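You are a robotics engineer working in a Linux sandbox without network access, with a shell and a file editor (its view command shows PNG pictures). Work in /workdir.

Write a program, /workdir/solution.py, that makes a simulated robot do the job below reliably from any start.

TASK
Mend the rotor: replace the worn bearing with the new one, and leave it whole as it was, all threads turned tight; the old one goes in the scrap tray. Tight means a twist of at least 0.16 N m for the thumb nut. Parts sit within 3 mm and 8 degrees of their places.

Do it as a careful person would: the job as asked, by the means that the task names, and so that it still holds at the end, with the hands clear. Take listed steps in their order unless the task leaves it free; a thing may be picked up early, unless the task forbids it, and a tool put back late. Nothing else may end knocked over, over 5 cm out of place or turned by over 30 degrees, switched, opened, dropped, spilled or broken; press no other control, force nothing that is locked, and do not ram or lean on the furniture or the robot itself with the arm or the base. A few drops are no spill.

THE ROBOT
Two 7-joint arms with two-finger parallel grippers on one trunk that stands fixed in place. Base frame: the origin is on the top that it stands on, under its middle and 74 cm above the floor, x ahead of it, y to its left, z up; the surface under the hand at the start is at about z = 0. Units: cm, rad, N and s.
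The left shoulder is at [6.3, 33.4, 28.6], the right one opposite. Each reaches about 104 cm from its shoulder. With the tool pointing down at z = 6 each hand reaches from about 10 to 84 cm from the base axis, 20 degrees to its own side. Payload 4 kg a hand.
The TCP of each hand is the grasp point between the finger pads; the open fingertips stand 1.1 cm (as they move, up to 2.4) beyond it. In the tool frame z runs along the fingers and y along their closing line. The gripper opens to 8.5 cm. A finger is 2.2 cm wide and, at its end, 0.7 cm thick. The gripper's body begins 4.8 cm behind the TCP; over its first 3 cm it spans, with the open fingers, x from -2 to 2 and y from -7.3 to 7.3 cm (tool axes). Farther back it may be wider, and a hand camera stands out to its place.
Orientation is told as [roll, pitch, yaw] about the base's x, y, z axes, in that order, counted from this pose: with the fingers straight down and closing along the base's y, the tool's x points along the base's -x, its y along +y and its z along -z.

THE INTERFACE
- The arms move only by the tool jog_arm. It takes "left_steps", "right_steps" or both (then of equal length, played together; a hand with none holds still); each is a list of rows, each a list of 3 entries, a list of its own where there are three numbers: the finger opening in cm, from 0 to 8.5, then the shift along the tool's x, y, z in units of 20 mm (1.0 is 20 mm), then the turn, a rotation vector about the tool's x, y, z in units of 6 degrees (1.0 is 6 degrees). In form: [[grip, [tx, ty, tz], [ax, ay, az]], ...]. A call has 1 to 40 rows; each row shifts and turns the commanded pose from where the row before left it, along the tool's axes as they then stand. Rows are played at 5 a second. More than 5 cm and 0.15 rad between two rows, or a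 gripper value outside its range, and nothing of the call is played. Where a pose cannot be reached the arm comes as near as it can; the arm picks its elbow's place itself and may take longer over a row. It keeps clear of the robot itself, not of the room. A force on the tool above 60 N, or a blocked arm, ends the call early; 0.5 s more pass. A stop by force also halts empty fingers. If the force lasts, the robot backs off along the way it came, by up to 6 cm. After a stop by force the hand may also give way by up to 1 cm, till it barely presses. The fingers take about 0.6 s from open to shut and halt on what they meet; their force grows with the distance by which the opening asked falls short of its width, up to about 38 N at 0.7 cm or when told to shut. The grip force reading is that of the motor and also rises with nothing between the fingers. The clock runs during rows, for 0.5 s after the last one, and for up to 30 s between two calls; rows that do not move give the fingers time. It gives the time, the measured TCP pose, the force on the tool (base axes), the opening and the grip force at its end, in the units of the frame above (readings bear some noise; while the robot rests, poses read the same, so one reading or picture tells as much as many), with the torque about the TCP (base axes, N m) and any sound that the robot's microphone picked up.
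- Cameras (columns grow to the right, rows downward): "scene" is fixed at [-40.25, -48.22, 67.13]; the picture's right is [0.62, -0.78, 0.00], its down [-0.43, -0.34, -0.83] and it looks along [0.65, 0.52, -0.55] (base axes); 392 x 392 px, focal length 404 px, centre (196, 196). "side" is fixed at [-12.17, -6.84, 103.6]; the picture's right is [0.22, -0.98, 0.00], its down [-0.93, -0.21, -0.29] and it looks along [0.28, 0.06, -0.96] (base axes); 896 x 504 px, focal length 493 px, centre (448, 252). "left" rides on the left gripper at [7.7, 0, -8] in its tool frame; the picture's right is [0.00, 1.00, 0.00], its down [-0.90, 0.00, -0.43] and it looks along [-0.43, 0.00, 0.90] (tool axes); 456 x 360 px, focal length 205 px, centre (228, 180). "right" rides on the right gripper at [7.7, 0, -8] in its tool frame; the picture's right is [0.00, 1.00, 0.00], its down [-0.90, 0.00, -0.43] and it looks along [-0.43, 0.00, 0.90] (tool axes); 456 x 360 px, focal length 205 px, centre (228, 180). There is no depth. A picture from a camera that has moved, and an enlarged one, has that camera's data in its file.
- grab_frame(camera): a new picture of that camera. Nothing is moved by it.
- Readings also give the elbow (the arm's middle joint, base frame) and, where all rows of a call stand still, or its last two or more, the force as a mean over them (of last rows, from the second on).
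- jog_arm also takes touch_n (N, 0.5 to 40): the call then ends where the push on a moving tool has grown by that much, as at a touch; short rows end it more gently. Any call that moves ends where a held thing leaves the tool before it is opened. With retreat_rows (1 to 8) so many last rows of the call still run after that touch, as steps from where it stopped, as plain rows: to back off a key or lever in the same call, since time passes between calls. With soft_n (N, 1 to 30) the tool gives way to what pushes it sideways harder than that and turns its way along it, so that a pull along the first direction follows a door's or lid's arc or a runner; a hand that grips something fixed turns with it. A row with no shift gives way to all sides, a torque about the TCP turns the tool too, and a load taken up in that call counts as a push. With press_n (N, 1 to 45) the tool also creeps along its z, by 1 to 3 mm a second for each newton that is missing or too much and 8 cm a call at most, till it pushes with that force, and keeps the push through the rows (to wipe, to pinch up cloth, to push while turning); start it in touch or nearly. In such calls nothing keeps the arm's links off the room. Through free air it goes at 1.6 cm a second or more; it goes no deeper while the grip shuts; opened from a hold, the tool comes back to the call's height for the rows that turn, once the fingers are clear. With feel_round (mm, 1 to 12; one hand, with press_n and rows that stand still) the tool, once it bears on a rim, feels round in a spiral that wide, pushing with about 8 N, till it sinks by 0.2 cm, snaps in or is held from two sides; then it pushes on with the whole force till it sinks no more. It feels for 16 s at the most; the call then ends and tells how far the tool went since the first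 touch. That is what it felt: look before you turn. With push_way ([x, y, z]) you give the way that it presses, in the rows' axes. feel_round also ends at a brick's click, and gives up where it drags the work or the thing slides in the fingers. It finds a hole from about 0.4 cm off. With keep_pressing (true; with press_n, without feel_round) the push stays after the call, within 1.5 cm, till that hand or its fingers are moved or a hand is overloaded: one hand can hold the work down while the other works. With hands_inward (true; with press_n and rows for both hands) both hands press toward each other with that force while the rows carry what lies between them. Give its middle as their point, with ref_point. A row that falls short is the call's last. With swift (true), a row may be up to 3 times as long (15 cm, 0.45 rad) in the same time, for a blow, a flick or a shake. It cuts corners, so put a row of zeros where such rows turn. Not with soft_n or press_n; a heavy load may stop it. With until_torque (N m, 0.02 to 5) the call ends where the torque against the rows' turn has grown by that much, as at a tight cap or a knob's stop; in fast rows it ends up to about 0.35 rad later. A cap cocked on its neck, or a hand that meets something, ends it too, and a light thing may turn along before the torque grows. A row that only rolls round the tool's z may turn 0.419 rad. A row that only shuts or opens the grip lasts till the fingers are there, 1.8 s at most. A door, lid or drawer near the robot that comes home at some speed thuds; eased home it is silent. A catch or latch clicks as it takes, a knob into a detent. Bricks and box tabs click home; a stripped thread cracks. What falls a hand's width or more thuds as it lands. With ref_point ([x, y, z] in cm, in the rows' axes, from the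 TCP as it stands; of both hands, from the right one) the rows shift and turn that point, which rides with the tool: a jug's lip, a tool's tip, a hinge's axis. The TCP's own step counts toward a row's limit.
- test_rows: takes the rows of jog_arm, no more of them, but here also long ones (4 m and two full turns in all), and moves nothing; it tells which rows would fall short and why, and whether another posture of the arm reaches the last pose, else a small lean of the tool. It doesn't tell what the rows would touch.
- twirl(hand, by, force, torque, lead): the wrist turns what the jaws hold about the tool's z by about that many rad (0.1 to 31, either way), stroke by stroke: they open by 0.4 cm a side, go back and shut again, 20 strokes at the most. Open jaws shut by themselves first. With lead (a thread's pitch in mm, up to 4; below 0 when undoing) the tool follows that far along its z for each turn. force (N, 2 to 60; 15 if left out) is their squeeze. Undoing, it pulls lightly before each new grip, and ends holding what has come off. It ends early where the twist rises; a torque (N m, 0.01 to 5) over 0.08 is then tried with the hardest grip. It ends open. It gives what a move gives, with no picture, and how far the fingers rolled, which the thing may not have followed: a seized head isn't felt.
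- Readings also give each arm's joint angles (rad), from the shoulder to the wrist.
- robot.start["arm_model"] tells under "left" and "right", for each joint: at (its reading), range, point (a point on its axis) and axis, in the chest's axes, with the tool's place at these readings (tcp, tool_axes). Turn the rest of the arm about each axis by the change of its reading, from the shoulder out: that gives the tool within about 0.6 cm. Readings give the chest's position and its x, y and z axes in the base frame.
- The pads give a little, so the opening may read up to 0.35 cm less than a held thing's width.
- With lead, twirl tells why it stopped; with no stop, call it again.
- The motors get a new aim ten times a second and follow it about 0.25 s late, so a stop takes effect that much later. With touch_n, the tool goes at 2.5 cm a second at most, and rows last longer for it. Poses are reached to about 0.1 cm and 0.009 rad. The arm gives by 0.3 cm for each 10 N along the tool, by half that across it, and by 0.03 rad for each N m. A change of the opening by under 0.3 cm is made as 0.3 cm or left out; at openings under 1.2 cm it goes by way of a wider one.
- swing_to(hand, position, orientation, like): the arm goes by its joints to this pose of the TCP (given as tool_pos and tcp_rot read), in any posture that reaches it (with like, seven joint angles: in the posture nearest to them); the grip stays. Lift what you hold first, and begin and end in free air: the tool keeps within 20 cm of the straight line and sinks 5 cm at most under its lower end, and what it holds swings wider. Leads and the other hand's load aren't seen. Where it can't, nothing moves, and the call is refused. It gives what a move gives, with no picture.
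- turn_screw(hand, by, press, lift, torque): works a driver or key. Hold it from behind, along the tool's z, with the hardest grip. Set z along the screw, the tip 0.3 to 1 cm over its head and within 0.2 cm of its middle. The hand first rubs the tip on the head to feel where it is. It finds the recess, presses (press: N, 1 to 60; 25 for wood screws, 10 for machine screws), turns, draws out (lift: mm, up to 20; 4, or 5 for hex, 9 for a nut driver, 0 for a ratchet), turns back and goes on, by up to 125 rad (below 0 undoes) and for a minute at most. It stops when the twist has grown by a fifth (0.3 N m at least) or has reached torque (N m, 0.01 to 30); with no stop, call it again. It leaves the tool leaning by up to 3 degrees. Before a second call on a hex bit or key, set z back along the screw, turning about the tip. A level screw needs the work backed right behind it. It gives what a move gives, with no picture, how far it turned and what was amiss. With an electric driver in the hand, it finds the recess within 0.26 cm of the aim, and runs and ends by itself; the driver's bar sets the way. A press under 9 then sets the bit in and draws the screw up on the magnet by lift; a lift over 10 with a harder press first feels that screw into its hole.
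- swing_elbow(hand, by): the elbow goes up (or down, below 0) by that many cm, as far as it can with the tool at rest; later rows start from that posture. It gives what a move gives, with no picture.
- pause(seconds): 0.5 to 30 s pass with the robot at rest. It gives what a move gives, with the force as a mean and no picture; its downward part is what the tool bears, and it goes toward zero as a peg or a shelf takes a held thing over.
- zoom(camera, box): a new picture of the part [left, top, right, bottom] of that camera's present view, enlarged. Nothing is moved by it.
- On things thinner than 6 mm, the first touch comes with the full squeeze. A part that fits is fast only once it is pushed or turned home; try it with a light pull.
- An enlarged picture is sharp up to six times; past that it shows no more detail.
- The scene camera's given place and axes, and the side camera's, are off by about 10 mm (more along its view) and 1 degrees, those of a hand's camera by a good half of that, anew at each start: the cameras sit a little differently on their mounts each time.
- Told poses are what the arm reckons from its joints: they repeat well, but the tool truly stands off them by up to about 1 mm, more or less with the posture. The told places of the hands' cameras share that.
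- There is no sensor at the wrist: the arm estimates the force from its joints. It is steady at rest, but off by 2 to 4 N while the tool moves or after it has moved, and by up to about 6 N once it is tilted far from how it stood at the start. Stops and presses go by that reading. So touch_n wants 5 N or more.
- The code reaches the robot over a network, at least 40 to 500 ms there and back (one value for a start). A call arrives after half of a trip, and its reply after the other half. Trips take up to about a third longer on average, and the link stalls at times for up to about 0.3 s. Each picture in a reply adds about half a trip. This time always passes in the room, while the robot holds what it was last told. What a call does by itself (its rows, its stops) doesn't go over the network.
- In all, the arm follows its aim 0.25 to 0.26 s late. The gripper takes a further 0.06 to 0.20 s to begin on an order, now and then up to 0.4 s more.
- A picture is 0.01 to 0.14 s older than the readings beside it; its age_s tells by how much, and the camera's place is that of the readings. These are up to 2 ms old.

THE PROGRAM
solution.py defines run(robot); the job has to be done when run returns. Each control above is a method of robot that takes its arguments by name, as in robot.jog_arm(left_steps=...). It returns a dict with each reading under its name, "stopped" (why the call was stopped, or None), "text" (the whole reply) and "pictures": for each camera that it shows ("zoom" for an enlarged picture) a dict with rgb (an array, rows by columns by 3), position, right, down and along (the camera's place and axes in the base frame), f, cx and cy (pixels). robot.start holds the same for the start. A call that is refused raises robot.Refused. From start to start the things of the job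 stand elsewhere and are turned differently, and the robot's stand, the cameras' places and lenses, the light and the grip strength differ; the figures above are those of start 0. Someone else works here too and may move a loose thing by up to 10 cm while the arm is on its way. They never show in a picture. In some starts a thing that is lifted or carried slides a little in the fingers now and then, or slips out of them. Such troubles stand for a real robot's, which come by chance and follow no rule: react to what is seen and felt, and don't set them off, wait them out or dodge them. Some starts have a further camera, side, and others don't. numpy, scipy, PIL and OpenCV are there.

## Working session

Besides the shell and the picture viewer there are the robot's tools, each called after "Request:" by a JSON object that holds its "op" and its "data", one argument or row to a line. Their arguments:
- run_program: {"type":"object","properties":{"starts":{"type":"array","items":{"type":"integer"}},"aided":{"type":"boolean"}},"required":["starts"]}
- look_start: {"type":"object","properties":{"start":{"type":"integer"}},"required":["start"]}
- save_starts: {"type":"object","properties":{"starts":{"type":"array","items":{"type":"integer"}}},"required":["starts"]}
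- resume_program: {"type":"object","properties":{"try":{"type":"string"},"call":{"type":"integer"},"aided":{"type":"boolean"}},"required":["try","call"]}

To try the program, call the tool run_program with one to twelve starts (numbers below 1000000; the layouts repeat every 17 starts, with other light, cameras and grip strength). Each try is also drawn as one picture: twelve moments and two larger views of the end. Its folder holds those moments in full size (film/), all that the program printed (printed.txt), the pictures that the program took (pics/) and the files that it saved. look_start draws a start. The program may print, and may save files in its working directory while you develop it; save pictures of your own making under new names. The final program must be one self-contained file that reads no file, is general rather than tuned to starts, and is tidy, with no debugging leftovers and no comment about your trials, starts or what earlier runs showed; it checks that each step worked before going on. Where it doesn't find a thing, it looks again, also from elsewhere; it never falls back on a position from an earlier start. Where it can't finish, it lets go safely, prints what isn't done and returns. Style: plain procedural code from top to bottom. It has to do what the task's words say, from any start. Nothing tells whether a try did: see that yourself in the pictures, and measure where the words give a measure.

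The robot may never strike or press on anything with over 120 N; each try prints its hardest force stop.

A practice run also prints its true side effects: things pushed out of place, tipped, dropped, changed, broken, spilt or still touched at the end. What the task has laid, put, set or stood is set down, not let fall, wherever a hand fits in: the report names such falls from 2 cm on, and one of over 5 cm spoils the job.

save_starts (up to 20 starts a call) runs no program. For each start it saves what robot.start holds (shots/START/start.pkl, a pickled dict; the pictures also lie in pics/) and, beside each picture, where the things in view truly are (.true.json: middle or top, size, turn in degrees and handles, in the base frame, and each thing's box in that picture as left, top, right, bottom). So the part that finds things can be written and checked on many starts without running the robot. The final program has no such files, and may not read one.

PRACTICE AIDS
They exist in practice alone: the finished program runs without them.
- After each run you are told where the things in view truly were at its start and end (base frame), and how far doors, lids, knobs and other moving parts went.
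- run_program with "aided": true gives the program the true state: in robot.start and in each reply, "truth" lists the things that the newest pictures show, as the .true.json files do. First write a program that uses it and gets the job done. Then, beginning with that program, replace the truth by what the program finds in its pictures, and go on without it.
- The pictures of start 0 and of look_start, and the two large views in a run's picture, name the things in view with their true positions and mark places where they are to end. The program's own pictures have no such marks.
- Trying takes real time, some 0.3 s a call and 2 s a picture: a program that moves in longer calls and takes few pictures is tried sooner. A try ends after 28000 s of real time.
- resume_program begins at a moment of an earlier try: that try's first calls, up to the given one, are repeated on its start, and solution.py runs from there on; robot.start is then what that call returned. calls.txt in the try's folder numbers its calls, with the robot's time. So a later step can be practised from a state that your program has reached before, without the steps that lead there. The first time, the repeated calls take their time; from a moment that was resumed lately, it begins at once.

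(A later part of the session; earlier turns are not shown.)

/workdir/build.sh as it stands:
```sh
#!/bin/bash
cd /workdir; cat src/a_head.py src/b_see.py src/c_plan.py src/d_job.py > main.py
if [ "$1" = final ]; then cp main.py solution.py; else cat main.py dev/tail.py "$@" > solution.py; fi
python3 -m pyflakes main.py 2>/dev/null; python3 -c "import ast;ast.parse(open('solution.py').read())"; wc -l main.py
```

```bash
cd /workdir; cat src/c_plan.py
```

```text
# ---------------------------------------------------------------- room for the hand

def hand_spheres(opening):
    """Spheres (x, y, z, radius) in the tool frame that fill out the hand and the wrist."""
    tip, half = fingertip(opening), opening / 2
    spheres = [(0, 0, -9.5, 3.9), (0, 0, -13, 4.2), (8.3, 0, -9.3, 1.9), (5.5, 0, -10.5, 1.3), (-4.2, 0, -10, 2.2)]
    spheres += [(0, 0, z, 4.8) for z in (-17.5, -22, -26.5, -31)]
    for side in (-1, 1):
        spheres += [(x, side * (half + 0.35), tip - back, 0.6) for x in (-0.55, 0.55) for back in (0.6, 1.7, 2.8)]
        spheres += [(0, side * (half + 1.2), tip - 4.5, 1.6), (0, side * min(half + 2.0, 5.3), -4.8, 2.0),
                    (0, side * 3.2, -7.3, 2.3), (6, side * 2.6, -16, 2.1)]
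    return np.array(spheres)


def part_spheres(name, yaw):
    """Spheres that fill out a part, from the middle of its top face."""
    part = PARTS[name]
    spheres = [(0, 0, -part.height / 2, part.radius)]
    if part.reach:
        radius = max(part.girth - 0.3, 0.9)
        spheres += [(*(heading(yaw) * along - UP * part.height / 2), radius)
                    for along in np.linspace(radius - part.reach, part.reach - radius, 12)]
    return np.array(spheres)


def obstacles(job, skip):
    """All that is known to stand around, as upright slabs with round ends: (end, end, radius, foot, top)."""
    slabs = [((0, 0), (0, 0), 5.3, 0, 8.5), ((-9.3, 0), (4.3, 0), 2.8, 8.5, 10.5)]
    for hand, base in job.bases.items():
        slabs += [(base, base, 4.8, 0, 17), (base, base, 5.4, 17, 34 if hand == job.hand else 45)]
    if ROTOR not in skip and job.spindle is not None:
        slabs += [(job.spindle, job.spindle, radius, 0, top) for radius, top in ((7, 1), (3, 3.5), (0.8, SPINDLE_TOP))]
    for name, place in [*job.places.items(), *job.spots.items()]:
        if name in skip or (ROTOR in skip and on_spindle(job, place)):
            continue
        if name == TRAY:
            along, across = heading(place.yaw) * TRAY_HALF[0], heading(place.yaw + 90) * TRAY_HALF[1]
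            corners = place.face + np.array([along + across, along - across, -along - across, across - along])
            slabs += [(corners[index - 1], corners[index], 0.4, 0, TRAY_RIM) for index in range(4)]
        else:
            part, top = PARTS[name], place.face[2]
            arm = heading(place.yaw) * max(part.reach - part.girth, 0)
            slabs += [(place.face, place.face, part.radius, top - part.height, top),
                      (place.face - arm, place.face + arm, part.girth, top - part.height, top)]
    return slabs


def on_spindle(job, place):
    return np.linalg.norm((place.face - job.spindle)[:2]) < 0.7


def gaps(job, points, skip, from_above=False):
    """The points' distances to the nearest obstacle; from above, heights don't count."""
    flat, height = points[..., 0] + 1j * points[..., 1], points[..., 2]
    mast = MAST_HEAD - MAST_FOOT
    share = np.clip((points - MAST_FOOT) @ mast / (mast @ mast), 0, 1)
    nearest = np.linalg.norm(points - MAST_FOOT - share[..., None] * mast, axis=-1) - 1.9
    for first, last, radius, foot, top in obstacles(job, skip):
        first, line = complex(*first[:2]), complex(*last[:2]) - complex(*first[:2])
        share = np.clip(((flat - first) / line).real, 0, 1) if line else 0
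        beside = abs(flat - first - share * line) - radius
        over = np.full_like(beside, -99) if from_above else np.maximum(height - top, foot - height)
        nearest = np.minimum(nearest, np.where((beside > 0) & (over > 0), np.hypot(beside, over),
                                               np.maximum(beside, over)))
    return nearest


def wrist_azimuth(job, pos, axes):
    return azimuth(pos - HAND_LENGTH * axes[..., 2] - job.bases[job.hand])


def pose_costs(job, pos, axes, opening, hold=None, skip=()):
    """How bad each of many poses is, by its room and by how near the arm comes to its limits, elbow up."""
    shoulder = at_height(job.bases[job.hand], SHOULDER_HEIGHT)
    wrist = pos - HAND_LENGTH * axes[:, :, 2]
    span, facing = np.linalg.norm(wrist - shoulder, axis=1), wrist_azimuth(job, pos, axes)
    rise = np.arcsin((wrist[:, 2] - shoulder[2]) / span) + np.arccos(
        np.clip((UPPER_ARM ** 2 + span ** 2 - FOREARM ** 2) / (2 * UPPER_ARM * span), -1, 1))
    elbow = shoulder + UPPER_ARM * (heading(facing) * np.cos(rise)[:, None] + UP * np.sin(rise)[:, None])
    bend = np.degrees(np.arccos(np.clip(((wrist - elbow) * axes[:, :, 2]).sum(1) / FOREARM, -1, 1)))
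    roll = abs(wrapped(azimuth(axes[:, :, 1]) + 90 - facing))

    spheres = hand_spheres(opening)
    if hold:
        load = part_spheres(hold.name, -hold.skew)
        load[:, :3] = hold.offset + load[:, :3] @ attitude(0, hold.tilt)
        spheres = np.vstack([spheres, load])
    forearm = wrist[:, None] + (elbow - wrist)[:, None] * np.array([0.2, 0.4, 0.6, 0.8, 1.0])[:, None]
    points = np.hstack([pos[:, None] + spheres[:, :3] @ axes.transpose(0, 2, 1), forearm])
    radii = np.append(spheres[:, 3], np.full(5, 4.5))
    room = (gaps(job, points, skip) - radii).min(1)

    cost = np.maximum(3 - room, 0) ** 2 / 3
    cost += np.maximum(np.maximum(28 - span, span - 67), 0) / 2 + np.maximum(roll - 140, 0) / 15
    cost += UNFIT * ((room < 0.15) | (span < 24.8) | (span > 72.3) | (roll > 169) | (bend > 114) | (abs(facing) > 165))
    if job.big_room is not None:
        beside = np.where(points[..., 2] - radii < 29, map_value(job, job.big_room, points) - radii, 99).min(1)
        cost += np.minimum(np.maximum(4 - beside, 0) ** 2 / 2, 30)
    return cost


def site_costs(job, hold, face, yaws, skip, loaded=False):
    """How bad it is to work on a part at that place with each of the yaws, coming from straight above."""
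    pos, axes = hold_pose(hold, face, yaws)
    heights = (pos[:, 2], (2 * pos[:, 2] + TRAVEL_HEIGHT) / 3, np.full(len(pos), TRAVEL_HEIGHT))
    return np.max([pose_costs(job, np.column_stack([pos[:, :2], height]), axes, hold.width + FINGER_GAP,
                              hold if loaded else None, skip) for height in heights], 0)


def turns_to(job, pos, axes):
    """By how much the yaw has to change to get to the pose(s) without passing the wrist's stop."""
    yaw, facing = yaw_and_tilt(job.axes)[0], wrist_azimuth(job, job.pos, job.axes)
    joint = np.degrees(reading(job, "joint angles")[6]) * job.senses[job.hand]
    roll = joint + wrapped(yaw - facing - joint)
    new_facing = wrist_azimuth(job, pos, axes)
    return new_facing - facing + wrapped(azimuth(axes[..., 1]) + 90 - new_facing) - roll


def find_route(job, pos, axes, then=()):
    """A clear way to the pose, as a list of poses, that the arm can follow and go on from; or None."""
    start = np.r_[job.pos, yaw_and_tilt(job.axes)]
    end = np.r_[pos, start[3] + turns_to(job, pos, axes), yaw_and_tilt(axes)[1]]
    share = np.linspace(0, 1, 25)
    bulges = [np.zeros(3)] + [size * heading(yaw) for size in (7, 14, 22) for yaw in range(0, 360, 45)]
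    timings = [share, np.clip(2 * share, 0, 1), np.clip(2 * share - 1, 0, 1), np.clip(2 * share - 0.5, 0, 1)]
    routes = []
    for timing in timings:
        for bulge in bulges:
            route = start + (end - start) * np.column_stack([share, share, share, timing, timing])
            route[:, :3] += bulge * np.minimum(1.3 * np.sin(np.pi * share), 1)[:, None]
            steps = np.diff(route, axis=0)
            rows = np.maximum(np.linalg.norm(steps[:, :3], axis=1) / 4, np.linalg.norm(steps[:, 3:], axis=1) / 7.8)
            routes.append((route, np.r_[0, np.cumsum(rows + 1e-6)]))
    states = np.vstack([route for route, _ in routes])
    costs = pose_costs(job, states[:, :3], attitude(states[:, 3], states[:, 4]), job.held.width if job.held else 5.5,
                       job.held).reshape(len(routes), -1)
    worst = costs.max(1) - costs[:, [0, -1]].max(1)
    ranks = worst + 2 * costs.mean(1) + 0.08 * np.array([rows[-1] for _, rows in routes])
    for index in [index for index in np.argsort(ranks) if worst[index] < 20][:2]:
        route, rows = routes[index]
        marks = np.linspace(0, rows[-1], int(rows[-1]) + 2)[1:]
        poses = [(state[:3], attitude(*state[3:]))
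                 for state in np.column_stack([np.interp(marks, rows, column) for column in route.T])]
        if in_reach(job, poses[::-3][::-1] + list(then)):
            return poses
    return None


# ---------------------------------------------------------------- moving

def reading(job, name):
    return np.array(job.reply[f"{job.hand}_{name}"], float)


def read_pose(job):
    job.pos = reading(job, "tool_pos")
    job.axes = Rotation.from_euler("xyz", reading(job, "tcp_rot")).as_matrix() @ attitude(180)


def rows_through(job, poses, step, turn):
    """Rows that lead the tool through the poses, each at most so long (cm) and turning so much (rad)."""
    pos, axes, rows = job.pos, job.axes, []
    for next_pos, next_axes in poses:
        spin = Rotation.from_matrix(axes.T @ next_axes).as_rotvec()
        count = int(max(np.linalg.norm(next_pos - pos) / step, np.linalg.norm(spin) / turn)) + 1
        for _ in range(count):
            rows.append([float(job.opening), (axes.T @ (next_pos - pos) / count / 2).tolist(),
                         (np.degrees(spin) / count / 6).tolist()])
            axes = axes @ Rotation.from_rotvec(spin / count).as_matrix()
        pos = next_pos
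    return rows


def in_reach(job, poses):
    rows = rows_through(job, poses, 15, 0.6)
    return "every row is in reach" in job.robot.test_rows(**{f"{job.hand}_steps": rows[:40]})["text"]


def move(job, poses, step=4.5, turn=0.145, still=0, **guards):
    """Lead the tool through the poses; tells whether it got to the end."""
    rows = rows_through(job, poses, step, turn) + [[float(job.opening), [0, 0, 0], [0, 0, 0]]] * still
    job.pos, job.axes = poses[-1]
    for first in range(0, len(rows), 40):
        job.reply = job.robot.jog_arm(**{f"{job.hand}_steps": rows[first:first + 40]}, **guards)
        arrived = not job.reply["stopped"] and "out of reach" not in job.reply["text"]
        if not arrived:
            read_pose(job)
            break
    if job.held and reading(job, "width") < job.held.width - 0.6:
        raise Slipped
    return arrived


def shift(job, by, **options):
    return move(job, [(job.pos + by, job.axes)], **options)


def set_fingers(job, opening):
    job.opening = opening
    shift(job, 0)


def rise(job):
    if job.pos[2] < TRAVEL_HEIGHT - 0.3:
        top = at_height(job.pos, TRAVEL_HEIGHT)
        move(job, [(at_height(job.pos, min(job.pos[2] + 1.5, top[2])), job.axes), (top, job.axes)], step=3.0)


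def lower(job, height):
    """Feel the way down to where the TCP should come to rest; tells how far above that it is held up."""
    push = 7
    for _ in range(6):
        before = job.pos[2]
        near = before < height + 0.75
        goal = at_height(job.pos, height - 0.6 if near else height + 0.5)
        if move(job, [(goal, job.axes)], step=0.13 if near else 0.5, touch_n=push - 2 * near):
            if near:
                break
        elif job.pos[2] < height + 0.2 or (push > 7 and job.pos[2] > before - 0.2):
            break
        else:
            push = 12
    return job.pos[2] - height


def go_to_best(job, pos, axes, costs, drop=0.0, hover=0.0, tries=10):
    """Travel to the best of the poses from which the tool can also sink by drop, and sink until hover is left."""
    rise(job)
    drop = np.broadcast_to(drop, len(pos))
    for index in np.argsort(costs + abs(turns_to(job, pos, axes)) / 150)[:tries]:
        if costs[index] >= UNFIT:
            break
        route = find_route(job, pos[index], axes[index], [(pos[index] - drop[index] * UP, axes[index])])
        if route and hover is None:
            return index
        if route and move(job, route + [(pos[index] - max(drop[index] - hover, 0) * UP, axes[index])], still=1):
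            read_pose(job)
            return index
    return None


def approach(job, hold, face, yaws, skip, hover=None):
    """Go over a place with the best of the yaws and tell it, or None. Without hover, only try it out."""
    yaws = np.atleast_1d(yaws)
    pos, axes = hold_pose(hold, face, yaws)
    above = np.column_stack([pos[:, :2], np.full(len(pos), TRAVEL_HEIGHT)])
    costs = site_costs(job, hold, face, yaws, skip, loaded=bool(job.held) and ROTOR not in skip)
    index = go_to_best(job, above, axes, costs, TRAVEL_HEIGHT - pos[:, 2], hover)
    return None if index is None else yaws[index]


def look_down(job, point, height=24, yaws=ALL_YAWS, back=3):
    """A wide picture from over the point, with the TCP that far back from it; or None if the hand can't get there."""
    tilts = [job.held.tilt] if job.held else [0, -25]
    asides = [np.zeros(3)] + [size * heading(yaw) for size in (7, 14) for yaw in range(0, 360, 60)]
    choices = [(at_height(point - back * heading(yaw) + aside, height), attitude(yaw, tilt),
                0.3 * np.linalg.norm(aside) + abs(tilt) / 15) for yaw in yaws for tilt in tilts for aside in asides]
    pos, axes, dislike = (np.array(column) for column in zip(*choices))
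    if go_to_best(job, pos, axes, dislike + pose_costs(job, pos, axes, 5.5, job.held)) is None:
        return None
    view = grab(job)
    view.pos, view.tool, view.opening = job.pos, job.axes, reading(job, "width")
    return view


def stand_aside(job, hand):
    """Stretch the idle arm up over its base, leaning away from the rotor if that is close by."""
    use_hand(job, hand)
    base = job.bases[hand]
    facing = azimuth(job.spindle - base)
    start, roll = wrist_azimuth(job, job.pos, job.axes), yaw_and_tilt(job.axes)[0]
    swivel = Rotation.from_euler("zyz", [-facing, -75, facing], degrees=True).as_matrix()
    axes = swivel @ attitude(roll + facing - start)
    wrist = job.pos - HAND_LENGTH * job.axes[:, 2]
    goal = at_height(base + 16 * heading(facing), 97)
    blend = spatial.transform.Slerp([0, 1], Rotation.from_matrix([job.axes, axes]))
    poses = []
    for share in np.linspace(0.1, 1, 10):
        tool = blend(share).as_matrix()
        poses.append((wrist + share * (goal - wrist) + HAND_LENGTH * tool[:, 2], tool))
    move(job, poses)
    if np.linalg.norm(job.spindle - base) < 14:
        joints = reading(job, "joint angles")
        roll = np.degrees(joints[6]) * job.senses[hand]
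        axes = attitude(facing, -90) @ Rotation.from_euler("z", -roll, degrees=True).as_matrix()
        like = [np.radians(facing) * job.senses[hand], -0.44, 0, 0.52, 0, 1.49, joints[6]]
        try:
            job.reply = job.robot.swing_to(
                hand=hand, position=at_height(base + 15.6 * heading(facing), 98).tolist(), like=[float(v) for v in like],
                orientation=Rotation.from_matrix(axes @ attitude(180).T).as_euler("xyz").tolist())
        except job.robot.Refused:
            print("The idle arm stays upright.")


def use_hand(job, hand):
    job.hand = hand
    job.opening = min(float(reading(job, "width")), 8.5)
    read_pose(job)
```

```bash
cd /workdir; cat src/d_job.py
```

```text
# ---------------------------------------------------------------- finding things and planning

def best_spots(job, views, name):
    spots = [(doubt + (0 if job.spindle is None else np.linalg.norm(place - job.spindle) / 60), place)
             for view in views for doubt, place in colour_spots(job, view, name)]
    return [place for doubt, place in sorted(spots, key=lambda spot: spot[0]) if doubt < 1.9]


def search_views(job, middle):
    """Pictures from the fixed cameras, then from the hand at one point after another round the middle."""
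    for camera in job.fixed_cameras:
        yield grab(job, camera)
    for aside in [np.zeros(3)] + [20 * heading(yaw) for yaw in (0, 60, 120, -60, -120)]:
        view = look_down(job, middle + aside, 34)
        if view:
            yield view


def find_rotor(job, views):
    spots = best_spots(job, views, NUT)
    if not spots:
        shift(job, max(38 - job.pos[2], 0) * UP)
        spots = next(filter(None, (best_spots(job, [view], NUT) for view in search_views(job, 20 * heading(0)))), None)
    if not spots:
        raise Stuck("the rotor's nut is nowhere to be seen")
    job.spindle = at_height(spots[0], 0)


def choose_hand(job, views):
    """The hand that gets best at the spindle and at the things on the table."""
    seat = at_height(job.spindle, 0)
    sites = [(NUT, seat + PARTS[NUT].top * UP), (WORN, seat + PARTS[WORN].top * UP)]
    sites += [(NEW, spots[0]) for spots in (best_spots(job, views, name) for name in (NEW, TRAY)) if spots]
    totals = {}
    for job.hand in job.bases:
        totals[job.hand] = sum(
            weight * min(hold.dislike + np.sort(site_costs(job, hold, face, ALL_YAWS, [ROTOR]))[:4].mean()
                         for hold in holds_of(name)) for weight, (name, face) in zip((2, 2, 1, 1), sites))
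        totals[job.hand] += np.linalg.norm(seat - job.bases[job.hand]) / 100
    return min(totals, key=totals.get)


def fit_camera(job, sightings):
    """Fit the spindle's place and the way the hand's camera sits to the pixels at which the nut was seen."""
    def misses(x):
        job.mount_fault[job.hand] = x[:6]
        nut = np.append(x[6:], SPINDLE_TOP)
        seen = [(project(job, view, nut) - pixel) / view.f * np.linalg.norm(nut - view.origin) / 0.04
                for view, pixel in sightings]
        return np.concatenate(seen + [x[:3] / 0.6, x[3:6] / 0.01])

    fit = optimize.least_squares(misses, np.r_[np.zeros(6), job.spindle[:2]], loss="soft_l1", f_scale=2)
    job.mount_fault[job.hand], job.spindle = fit.x[:6], np.append(fit.x[6:], 0)


def sight_nut(job, sightings, search):
    face = at_height(job.spindle, SPINDLE_TOP)
    view = close_up(job, face, search + 2)
    face = find_face(job, view, NUT, face, search)
    if face is not None:
        sightings.append((view, project(job, view, face)))
        fit_camera(job, sightings)


def survey(job):
    """Look at the rotor from all round, first from high up, then from close by."""
    facing = azimuth(job.spindle - job.bases[job.hand])
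    side = np.sign(reading(job, "joint angles")[6] * job.senses[job.hand]) or 1
    sectors = [facing + side * middle + np.array([0, -15, 15]) for middle in (120, 0, -120)]
    sightings = []
    job.opening = 6.0
    shift(job, max(36 - job.pos[2], 0) * UP)
    for yaws in sectors:
        view = look_down(job, job.spindle, 36, yaws, back=0)
        if view is None:
            continue
        job.overviews.append(view)
        spots = best_spots(job, [view], NUT)
        if spots and not sightings:
            job.spindle = at_height(spots[0], 0)
        sight_nut(job, sightings, 1.5)
    if not sightings:
        raise Stuck("the nut isn't where it seemed to be")
    for yaws in sectors[::-1]:
        for hold in holds_of(NUT):
            face = at_height(job.spindle, SPINDLE_TOP)
            if approach(job, hold, face + 2.5 * UP, np.r_[yaws, yaws[0] - 30, yaws[0] + 30], [ROTOR], 0) is not None:
                sight_nut(job, sightings, 1.0)
                break
    if len(sightings) < 3:
        raise Stuck("the nut can't be seen from enough sides")
    for name in STACK + [WORN]:
        face = at_height(job.spindle, PARTS[name].top)
        yaw = arm_yaw(job, job.overviews, name, face) if PARTS[name].reach else 0
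        job.places[name], job.seats[name] = SimpleNamespace(face=face, yaw=yaw), SimpleNamespace(face=face, yaw=yaw)
    job.seats[NEW] = job.seats[WORN]


def recognise(job, view, name, guess, search):
    """The place of a thing that lies within so many cm of the guess in a picture of the hand's camera, or None."""
    if name == TRAY:
        return tray_outline(job, view, guess)
    face = find_face(job, view, name, at_height(guess, PARTS[name].height), search)
    if face is None:
        return None
    yaw = arm_yaw(job, [view], name, face, job.spots[name].yaw) if PARTS[name].reach else 0
    return SimpleNamespace(face=face, yaw=yaw)


def locate(job, name, guesses):
    """Find a thing on the table: over each guess first, then wherever any camera shows it."""
    def over(guess):
        for back in (12, 16) if job.held else (3, 9):
            view = look_down(job, guess, back=back, yaws=yaw_and_tilt(job.axes)[0] + ALL_YAWS[(back in (9, 16)) * 4:])
            place = view and recognise(job, view, name, guess, 13)
            if view and not job.held:
                job.overviews.append(view)
            if place:
                job.places[name] = place
                return True
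        return False

    job.places.pop(name, None)
    if any(over(guess) for guess in guesses[:2]):
        return
    for view in search_views(job, guesses[0] if guesses else job.spindle):
        if name == TRAY or PARTS[name].colour:
            guesses = best_spots(job, [view], name)
        else:
            place = view.camera == job.hand and recognise(job, view, name, job.pos, 22)
            guesses = [place.face] if place else []
        if any(over(guess) for guess in guesses[:1]):
            return
    raise Stuck(f"the {name} is nowhere to be seen")


def yaws_for(hold, place):
    return np.array([place.yaw + hold.skew]) if PARTS[hold.name].reach else ALL_YAWS


def tray_place(job):
    return SimpleNamespace(face=at_height(job.places[TRAY].face, TRAY_FLOOR + PARTS[WORN].height), yaw=0)


def choose_hold(job, name):
    """The best way to hold a part that works at the spindle and, for a bearing, at the other end of its trip."""
    sites = [(job.seats[name], [ROTOR])] + {WORN: [(tray_place(job), [])], NEW: [(job.places[NEW], [NEW])]}.get(name, [])
    rated = [(hold.dislike + sum(site_costs(job, hold, place.face, yaws_for(hold, place), skip).min()
                                 for place, skip in sites), hold) for hold in holds_of(name)]
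    for _, hold in sorted(rated, key=lambda pair: pair[0]):
        if all(approach(job, hold, place.face, yaws_for(hold, place), skip) is not None for place, skip in sites):
            return hold
    raise Stuck(f"the hand can't get at the {name}")


def choose_strokes(job):
    """The way to hold the nut and the range of yaws through which the hand can turn it."""
    face, best = job.seats[NUT].face, (0, None)
    for hold in holds_of(NUT):
        yaws = azimuth(job.spindle - job.bases[job.hand]) + np.arange(-180, 181, 10)
        costs = site_costs(job, hold, face, yaws, [ROTOR])
        runs, count = ndimage.label(costs < 6)
        if not count:
            continue
        run = yaws[runs == np.bincount(runs[runs > 0]).argmax()]
        middle = approach(job, hold, face, run[len(run) // 4:len(run) - len(run) // 4:2], [ROTOR])
        if middle is None:
            continue
        pos, axes = hold_pose(hold, face, middle)
        route = find_route(job, at_height(pos, TRAVEL_HEIGHT), axes)[::-4][::-1] + [(pos, axes)]
        ends = []
        for end in (run[0], run[-1]):
            while abs(end - middle) > 5 and not in_reach(
                    job, route + [hold_pose(hold, face, yaw) for yaw in np.linspace(middle, end, 12)]):
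                end -= 10 * np.sign(end - middle)
            ends.append(end)
        merit = ends[1] - ends[0] - 15 * hold.dislike
        if merit > best[0]:
            best = merit, (hold, ends)
        if merit >= 150:
            break
    if not best[1]:
        raise Stuck("the hand has no room to turn the nut")
    job.holds[NUT], job.stroke = best[1]


def beyond_table(job, points):
    """How far the points lie outside of what is known to be table, and in which direction."""
    sides = spatial.ConvexHull(np.array(job.table)[:, :2]).equations
    over = points[..., :2] @ sides[:, :2].T + sides[:, 2]
    return over.max(-1), sides[over.argmax(-1), :2]


def feel_table(job, point):
    """Touch down with the shut fingers to learn whether the table reaches as far as the point."""
    job.opening = 0
    for hold in holds_of(RING)[:2]:
        if approach(job, hold, at_height(point, PARTS[RING].height), ALL_YAWS, STACK, 2.0) is not None:
            found = lower(job, hold_pose(hold, PARTS[RING].height * UP, 0)[0][2] + 0.03) > -0.35
            rise(job)
            return found
    return False


def choose_spot(job, name):
    """Set aside a bare piece of table for a part, clear of everything and in easy reach."""
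    part, hold = PARTS[name], job.holds[name]
    faces = level_grid(at_height(job.spindle, part.height), 40, 2).reshape(-1, 3)
    faces = faces[map_value(job, job.bare_room, faces) > part.radius + 1]
    yaws = ALL_YAWS if part.reach else ALL_YAWS[::3]
    faces, yaws = np.repeat(faces, len(yaws), 0), np.tile(yaws, len(faces))
    spheres = part_spheres(name, 0)
    outline = faces[:, None] + heading(yaws - hold.skew)[:, None] * spheres[:, :1]
    room = np.minimum(gaps(job, outline, [name], from_above=True), map_value(job, job.bare_room, outline) + 1.5)
    room = (room - spheres[:, 3]).min(1)
    faces, yaws, room = faces[room > 2.2], yaws[room > 2.2], room[room > 2.2]
    costs = site_costs(job, hold, faces, yaws, [name], loaded=True) + np.maximum(5 - room, 0) ** 2 / 3
    costs += np.linalg.norm(faces - job.spindle, axis=1) / 12
    for _ in range(30):
        outside, outward = beyond_table(job, faces)
        outside += part.radius + 0.5
        totals = costs + np.where(outside > 0, UNFIT if job.held else 1 + outside / 6, 0)
        for edge, direction in job.edges:
            totals += UNFIT * (outside > 0) * ((faces - edge)[:, :2] @ direction > 0)
        if not len(totals) or totals.min() >= UNFIT:
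            break
        best = totals.argmin()
        spot = SimpleNamespace(face=faces[best], yaw=yaws[best] - hold.skew)
        if approach(job, hold, spot.face, yaws_for(hold, spot), [name]) is None:
            costs[(np.linalg.norm(faces - spot.face, axis=1) < 5) & (abs(wrapped(yaws - yaws[best])) < 40)] = UNFIT
        elif outside[best] <= 0:
            job.spots[name] = spot
            return
        else:
            point = spot.face + np.append(outward[best], 0) * (part.radius + 4.5)
            if feel_table(job, point):
                job.table += list(point + heading(ALL_YAWS[::6]) - 2 * np.append(outward[best], 0))
            else:
                job.edges.append((spot.face - np.append(outward[best], 0), outward[best]))
    raise Stuck(f"there is no room to lay down the {name}")


def plan(job):
    for name in (NEW, TRAY):
        locate(job, name, best_spots(job, job.overviews, name) or job.first_guesses[name])
    update_map(job)
    feet = [(np.zeros(3), 5), (job.spindle, 4), (job.places[NEW].face, 2), (job.places[TRAY].face, 3.5)]
    for middle, radius in feet + [(base, 4.5) for base in job.bases.values()]:
        job.table += list(middle + radius * heading(ALL_YAWS[::3]))
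    for name in (WASH, RINSE, RING, SPACER, WORN, NEW):
        job.holds[name] = choose_hold(job, name)
    choose_strokes(job)
    for name in (WASH, RINSE, NUT, RING, SPACER):
        choose_spot(job, name)


# ---------------------------------------------------------------- handling the parts

def grip(job, hold):
    """Shut the fingers; tells whether they have the part between them."""
    set_fingers(job, 0)
    if abs(reading(job, "width") - hold.width) < 0.4:
        job.held = hold
    else:
        set_fingers(job, hold.width + FINGER_GAP)
    return bool(job.held)


def let_go(job):
    """Open the fingers where the part rests, and note its place."""
    hold, job.held = job.held, None
    job.places[hold.name] = SimpleNamespace(face=job.pos + job.axes @ hold.offset,
                                            yaw=yaw_and_tilt(job.axes)[0] - hold.skew)
    set_fingers(job, hold.width + FINGER_GAP)


def take(job, name):
    """Pick a part up from where it is, on the spindle or on the table."""
    hold, part = job.holds[name], PARTS[name]
    for _ in range(5):
        place = job.places[name]
        mounted = on_spindle(job, place)
        job.opening = hold.width + FINGER_GAP
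        yaw = approach(job, hold, place.face, yaws_for(hold, place), [ROTOR if mounted else name], 3.2)
        if yaw is None:
            raise Stuck(f"the hand can't get at the {name}")
        if not mounted:
            face = at_height(place.face, part.height)
            place.face = find_face(job, close_up(job, face, part.radius + 1.5), name, face, 1.5)
            if place.face is None:
                locate(job, name, [face])
                continue
        if part.reach:
            place.yaw = arm_yaw(job, [grab(job)], name, place.face, place.yaw, 12)
            yaw = place.yaw + hold.skew
        pos, axes = hold_pose(hold, place.face, yaw)
        move(job, [(pos + 2.6 * UP, axes)])
        if (move(job, [(pos, axes)], step=0.5, touch_n=9) or job.pos[2] < pos[2] + 0.15) and grip(job, hold):
            del job.places[name]
            move(job, [(at_height(job.pos, TRAVEL_HEIGHT), job.axes)], step=1.5 if mounted else 3.0)
            return
        rise(job)
        if not mounted:
            locate(job, name, [place.face])
    raise Stuck(f"the {name} can't be gripped")


def set_down(job, place, skip):
    """Set the held part down at a place; tells whether it came to rest there."""
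    hold = job.held
    yaw = approach(job, hold, place.face, yaws_for(hold, place), skip, 3.3)
    if yaw is None or not -0.5 < lower(job, hold_pose(hold, place.face, yaw)[0][2]) < 0.75:
        return False
    let_go(job)
    return True


def lay_aside(job):
    name = job.held.name
    for _ in range(4):
        if name not in job.spots:
            choose_spot(job, name)
        if set_down(job, job.spots[name], [name]):
            return True
        taken = job.spots.pop(name).face
        grid = level_grid(job.spindle, MAP_HALF, MAP_STEP)
        job.bare_room = np.minimum(job.bare_room, np.maximum(np.linalg.norm(grid - taken, axis=-1) - 6, 0))
    raise Stuck(f"the {name} can't be laid down")


def scrap(job):
    """Lay the held bearing in the tray; tells whether it is seen to lie there."""
    locate(job, TRAY, [job.places[TRAY].face])
    if not set_down(job, tray_place(job), []):
        return False
    laid = job.places[WORN].face
    locate(job, TRAY, [laid])
    tray = job.places[TRAY]
    face = find_face(job, job.overviews[-1], WORN, tray_place(job).face, 5)
    if face is not None and (abs((face - tray.face) @ heading(tray.yaw + np.array([0, 90])).T) < TRAY_HALF - 1.5).all():
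        return True
    locate(job, WORN, [laid])
    return False


def centre_over_spindle(job, yaws):
    """Bring the held part over the spindle by sight. One that has shifted in the fingers is laid down instead."""
    hold = job.held
    if approach(job, hold, job.seats[hold.name].face, yaws, [ROTOR], 99) is None:
        raise Stuck(f"the hand can't bring the {hold.name} to the spindle")
    expected = job.pos + job.axes @ hold.offset
    face = find_face(job, close_up(job, expected, PARTS[hold.name].radius + 1), hold.name, expected, 1.0)
    if face is None or np.linalg.norm(face - expected) > 0.25:
        lay_aside(job)
        return False
    shift(job, at_height(job.spindle, SPINDLE_TOP + PARTS[hold.name].height + 0.8) - face, step=2.0)
    return True


def mount(job):
    """Slide the held part down the spindle to its seat; tells whether it got there."""
    hold = job.held
    seat = job.seats[hold.name]
    if not centre_over_spindle(job, yaws_for(hold, seat)):
        return False
    if abs(lower(job, hold_pose(hold, seat.face, 0)[0][2])) > 0.3:
        return False
    let_go(job)
    return True


def find_again(job):
    """Look for the part that has slipped from the fingers."""
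    name, job.held = job.held.name, None
    print(f"The {name} has slipped from the fingers.")
    seat, below = job.seats[name], at_height(job.pos, 0)
    job.opening = 6.0
    rise(job)
    view = look_down(job, job.spindle) if np.linalg.norm(below - job.spindle) < 7 else None
    if view and find_face(job, view, name, seat.face, 0.4) is not None:
        yaw = arm_yaw(job, [view], name, seat.face, seat.yaw) if PARTS[name].reach else 0
        job.places[name] = SimpleNamespace(face=seat.face, yaw=yaw)
    else:
        locate(job, name, [below])


def carry(job, name, deliver):
    """Take a part and deliver it, starting over after a slip or a miss."""
    for _ in range(6):
        try:
            if not job.held:
                take(job, name)
            if deliver(job):
                return
        except Slipped:
            find_again(job)
    raise Stuck(f"the {name} didn't get to its place")


# ---------------------------------------------------------------- the nut

def turn_hand(job, face, start, end, **guards):
    """Turn the hand about the spindle between two yaws; a held nut follows its thread. Tells the yaw reached."""
    hold = job.holds[NUT]
    lead = PITCH / 360 if job.held else 0
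    yaws = np.linspace(start, end, int(abs(end - start) / (8 if hold.tilt else 14)) + 2)[1:]
    poses = [hold_pose(hold, face + UP * lead * (yaw - start), yaw) for yaw in yaws]
    if not move(job, poses, turn=0.145 if hold.tilt else 0.4, **guards):
        end = (start + end) / 2 + wrapped(yaw_and_tilt(job.axes)[0] - (start + end) / 2)
    face += UP * lead * (end - start)
    return end


def nut_is_free(job):
    """Pull lightly at the held nut."""
    pos, before = job.pos, reading(job, "contact_force")[2]
    shift(job, 0.35 * UP, still=2)
    free = reading(job, "contact_force")[2] > min(before, 0) - 5
    free = free and shift(job, 0.8 * UP, step=0.3, touch_n=10)
    if not free:
        move(job, [(pos, job.axes)])
    return free


def undo_nut(job):
    """Turn the nut off stroke by stroke and keep hold of it."""
    hold, (first, last), face = job.holds[NUT], job.stroke, job.seats[NUT].face.copy()
    job.opening = hold.width + FINGER_GAP
    if approach(job, hold, face, first, [ROTOR], 2.0) is None:
        raise Stuck("the hand can't get at the nut")
    move(job, [hold_pose(hold, face, first)], step=0.5, touch_n=9)
    while job.nut_turns < 10:
        if not grip(job, hold):
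            raise Stuck("the nut can't be gripped")
        yaw = turn_hand(job, face, first, last)
        job.nut_turns += (yaw - first) / 360
        if nut_is_free(job):
            del job.places[NUT]
            return
        let_go(job)
        turn_hand(job, face, yaw, first)
    raise Stuck("the nut doesn't come off")


def start_nut(job):
    """Set the held nut on the spindle and turn it until the thread has caught; tells whether it has."""
    hold, (first, last) = job.held, job.stroke
    if not centre_over_spindle(job, last):
        return False
    start = hold_pose(hold, job.seats[NUT].face, 0)[0][2] + PITCH * job.nut_turns
    for _ in range(1 + int(720 / (last - first))):
        if lower(job, start) > 0.65:
            return False
        shift(job, -0.2 * UP)
        face = job.pos + job.axes @ hold.offset
        yaw = turn_hand(job, face, last, first, until_torque=0.5)
        read_pose(job)
        if not nut_is_free(job):
            let_go(job)
            return True
        turn_hand(job, job.pos + job.axes @ hold.offset, yaw, last)
    return False


def tighten_nut(job):
    """Run the nut down and nip it up until it is felt to bear a firm twist."""
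    hold, (first, last) = job.holds[NUT], job.stroke
    face = at_height(job.spindle, job.places[NUT].face[2])
    yaw = (first + last) / 2 + wrapped(yaw_and_tilt(job.axes)[0] - (first + last) / 2)
    turns, nips, firm = 0, 0, 0
    while turns < job.nut_turns + 2:
        if yaw < first + 8:
            yaw = turn_hand(job, face, yaw, last)
        if not grip(job, hold):
            raise Stuck("the nut can't be gripped")
        goal = yaw - 8 if nips else first
        guards = {} if nips else {"until_torque": float(np.clip(reading(job, "grasp_force") / 100, 0.22, 0.35))}
        reached = turn_hand(job, face, yaw, goal, still=2, **guards)
        face[2] = max(face[2], SPINDLE_TOP)
        turns, yaw, twist = turns + (yaw - reached) / 360, reached, reading(job, "moment")[2]
        let_go(job)
        twist -= reading(job, "moment")[2]
        firm += twist > 0.22
        if firm >= 2:
            return
        if twist > 0.15 or reached != goal:
            nips = 5
        elif nips:
            nips -= 1
            firm *= nips > 0
    raise Stuck("the nut isn't felt to be tight")


def check_rotor(job):
    """Look whether the nut is down where it was and both arms point as they did."""
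    face = job.seats[NUT].face
    view = look_down(job, job.spindle, 22, back=-4)
    if view:
        seen = find_face(job, close_up(job, face, 3), NUT, face, 1.0)
        if seen is None or np.linalg.norm(seen - face) > 0.2:
            raise Stuck("the nut isn't seen down on its seat")
        for name in (RINSE, WASH):
            seat = job.seats[name]
            if abs(arm_yaw(job, [view], name, seat.face, seat.yaw, 20) - seat.yaw) > 7:
                raise Stuck(f"the {name} doesn't point as it did")


# ---------------------------------------------------------------- the job

def new_job(robot):
    start = robot.start
    job = SimpleNamespace(robot=robot, reply=start, hand="right", held=None, spindle=None, bases={}, senses={}, lenses={},
                          white={}, mount_fault={}, overviews=[], big_room=None, bare_room=None, table=[], edges=[],
                          places={}, seats={}, spots={}, holds={}, stroke=None, nut_turns=0.0,
                          fixed_cameras=[name for name in ("scene", "side") if name in start["pictures"]])
    for hand in ("left", "right"):
        use_hand(job, hand)
        model, lens = start["arm_model"][hand], make_view(job, start["pictures"][hand], hand)
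        job.bases[hand] = at_height(np.add(model["point"][0], start["chest position"]), 0)
        job.senses[hand] = np.sign(model["axis"][0][2])
        lens.origin, lens.axes = job.axes.T @ (lens.origin - job.pos), job.axes.T @ lens.axes
        job.lenses[hand] = lens
    return job


def get_ready(job):
    views = [make_view(job, picture, camera) for camera, picture in job.robot.start["pictures"].items()]
    find_rotor(job, views)
    job.first_guesses = {name: best_spots(job, views, name) for name in (NEW, TRAY)}
    hand = choose_hand(job, views)
    stand_aside(job, "left" if hand == "right" else "right")
    use_hand(job, hand)
    survey(job)
    plan(job)


def give_up(job):
    """Lay down what is in the hand, if there is room for it, and draw the hand back."""
    try:
        if job.held:
            lay_aside(job)
    except Slipped:
        job.held = None
    except Stuck:
        print(f"The {job.held.name} stays in the hand.")
    rise(job)


def run(robot):
    job = new_job(robot)
    steps = [("find the things and plan", get_ready), ("undo the thumb nut", undo_nut)]
    steps += [(f"lay the {name} aside", carry, name, lay_aside) for name in STACK]
    steps += [(f"put the {WORN} in the {TRAY}", carry, WORN, scrap)]
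    steps += [(f"fit the {name}", carry, name, mount) for name in [NEW] + STACK[:0:-1]]
    steps += [("start the thumb nut", carry, NUT, start_nut), ("tighten the thumb nut", tighten_nut),
              ("check the rotor", check_rotor)]
    for index, (_, action, *details) in enumerate(steps):
        try:
            action(job, *details)
        except (Stuck, Slipped, robot.Refused) as trouble:
            print(f"Stopped: {str(trouble) or 'a part has slipped'}.")
            print("Not done:", "; ".join(step[0] for step in steps[index:]) + ".")
            give_up(job)
            return
    print("The rotor is mended and the worn bearing lies in the scrap tray.")
```

```bash
cd /workdir; cat dev/tail.py dev/stop_plan.py; cat dev/show.py; cat mont.py
```

```text
# ======== DEV ONLY ========
import time as _t, pickle as _pk, traceback as _tb
np.set_printoptions(precision=2, suppress=True, linewidth=200)
_S = SimpleNamespace(depth=0, truth={}, t0=_t.time(), n=0, job=None, clock=0)
def _log(*a): print(f'{_S.clock:6.1f} #{_S.n:<4d}' + '  ' * _S.depth, *a, flush=True)
def _short(v):
    if isinstance(v, SimpleNamespace):
        if hasattr(v, 'rgb'): return f'<view {v.camera}>'
        if hasattr(v, 'skew'): return f'<hold {v.name} t{v.tilt} a{v.along} s{v.skew}>'
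        if hasattr(v, 'face'): return f'<place {v.face} {v.yaw:.1f}>'
    if isinstance(v, np.ndarray) and v.size > 6: return f'<{v.shape}>'
    if isinstance(v, list): return '[' + ','.join(_short(x) for x in v[:3]) + ']'
    if isinstance(v, tuple): return '(' + ','.join(_short(x) for x in v[:3]) + ')'
    if isinstance(v, float): return f'{v:.2f}'
    if callable(v): return v.__name__
    return str(v)
def _true(name):
    t = _S.truth.get(name)
    return '' if not t else f"TRUE {t.get('centre', t.get('top'))} yaw {t['yaw']} tilt {t.get('tilt')}"
def _wrap(name, enter=False, extra=None):
    f = globals()[name]
    def g(job, *a, **k):
        _S.job = job
        txt = name + '(' + ', '.join(_short(x) for x in a) + ''.join(f', {x}={_short(y)}' for x, y in k.items()) + ')'
        if enter: _log(txt)
        _S.depth += 1
        try: r = f(job, *a, **k)
        finally: _S.depth -= 1
        if not enter or extra or r is not None: _log(('  end ' + name if enter else txt), '->', _short(r), extra(job, r, *a) if extra else '')
        return r
    g.__name__ = name; globals()[name] = g
def _state(job, *a):
    return f"p={reading(job,'tool_pos')} F={reading(job,'contact_force')} M={reading(job,'moment')} w={reading(job,'width')} g={reading(job,'grasp_force')} " + (_true(job.held.name) if job.held else '')
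def _dump(job, *a):
    d = {k: v for k, v in vars(job).items() if k not in ('robot', 'reply')}
    d['reply'] = {k: v for k, v in job.reply.items() if k != 'pictures'}; d['truth'] = _S.truth
    _pk.dump(d, open('job.pkl', 'wb')); return ''
for _n in 'carry take locate find_again undo_nut start_nut tighten_nut check_rotor stand_aside scrap lay_aside mount'.split(): _wrap(_n, True)
_wrap('survey', True, lambda j, r: f"S={j.spindle} {_true(NUT)} fault={j.mount_fault[j.hand]*[1,1,1,100,100,100]} rinse {j.seats[RINSE].yaw} {_true(RINSE)} wash {j.seats[WASH].yaw} {_true(WASH)}" + _dump(j))
_wrap('update_map', False, _dump); _wrap('plan', True, _dump)
_wrap('choose_hand'); _wrap('choose_hold'); _wrap('feel_table'); _wrap('nut_is_free', False, _state)
_wrap('choose_strokes', False, lambda j, r: f'{_short(j.holds[NUT])} {np.array(j.stroke)}')
_wrap('choose_spot', False, lambda j, r, n: _short(j.spots[n]))
_wrap('find_face', False, lambda j, r, v, n, *a: _true(n)); _wrap('arm_yaw', False, lambda j, r, v, n, *a: _true(n))
_wrap('tray_outline', False, lambda j, r, *a: _true(TRAY))
_wrap('lower', False, _state); _wrap('grip', False, _state); _wrap('turn_hand', False, lambda j, r, *a: _state(j) if j.held else '')
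_wrap('let_go', False, lambda j, r: f"Mz={reading(j,'moment')[2]} " + ' '.join(f'{n}: {_true(n)}' for n, p in list(j.places.items())[-1:]))
_wrap('approach', False, lambda j, r, *a: f"q={reading(j,'joint angles')}")
class _Robot:
    def __init__(s, robot): s._r = robot; s.start = robot.start; s.Refused = robot.Refused; s._note(robot.start)
    def _note(s, r):
        _S.clock = r.get('clock', _S.clock)
        for t in r.get('truth', []) or []: _S.truth[t['name']] = t
    def __getattr__(s, name):
        def call(**k):
            r = getattr(s._r, name)(**k); _S.n += 1; s._note(r)
            ex = [l[:170] for l in r['text'].split('\n') if l and not l.startswith(('left_', 'right_', 'chest', 'clock', 'right joints', 'left joints', 'truth'))]
            if name == 'test_rows':
                if 'every row is in reach' not in r['text']: _log('   test:', r['text'][r['text'].find('('):][:110].replace('\n', ' '))
            elif name in ('jog_arm', 'swing_to'):
                ex = [l for l in ex if 'as much as was asked' not in l]
                if ex: _log('   !!', name, ex)
            return r
        return call
_run = run
def run(robot):
    try: _run(_Robot(robot))
    except Exception: print(_tb.format_exc())
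    _log('END real', round(_t.time() - _S.t0), 'cpu', round(_t.process_time()))
    for n in list(PARTS) + [TRAY]: _log(n, _true(n))
def undo_nut(job): raise Stuck('dev stop')
import sys,glob; sys.path.insert(0,'/workdir')
from mont import mont
d=sys.argv[1]; lo=int(sys.argv[2]) if len(sys.argv)>2 else 1; hi=int(sys.argv[3]) if len(sys.argv)>3 else 9999
cols=int(sys.argv[4]) if len(sys.argv)>4 else 3
w=int(sys.argv[5]) if len(sys.argv)>5 else 600
f=[x for x in sorted(glob.glob(glob.glob(f'/workdir/runs/{d}*')[0]+'/pics/*.png')) if lo<=int(x.split('/')[-1].split('_')[0])<=hi]
print(len(f))
mont(f,'/tmp/a.png',cols,w,int(w*360/456),labels=[x.split('/')[-1] for x in f])
import sys
from PIL import Image, ImageDraw
def mont(files,out,cols,w,h,labels=None):
    rows=(len(files)+cols-1)//cols
    M=Image.new('RGB',(cols*w,rows*h))
    for i,f in enumerate(files):
        im=Image.open(f).convert('RGB') if isinstance(f,str) else f
        s=min(w/im.width,h/im.height)
        im=im.resize((int(im.width*s),int(im.height*s)),Image.LANCZOS)
        ImageDraw.Draw(im).text((3,3),str(labels[i] if labels else i),fill=(255,255,0))
        M.paste(im,((i%cols)*w,(i//cols)*h))
    M.save(out)
if __name__=='__main__':
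    mont([f'shots/{s}/pics/000_scene.png' for s in range(17)],'/tmp/scene.png',5,392,392)
    mont([f'shots/{s}/pics/000_side.png' for s in range(9)],'/tmp/side1.png',3,640,360)
    mont([f'shots/{s}/pics/000_side.png' for s in range(9,17)],'/tmp/side2.png',3,640,360,labels=range(9,17))
```

```bash
cd /workdir; ./build.sh dev/stop_plan.py
```

```text
1204 main.py
```

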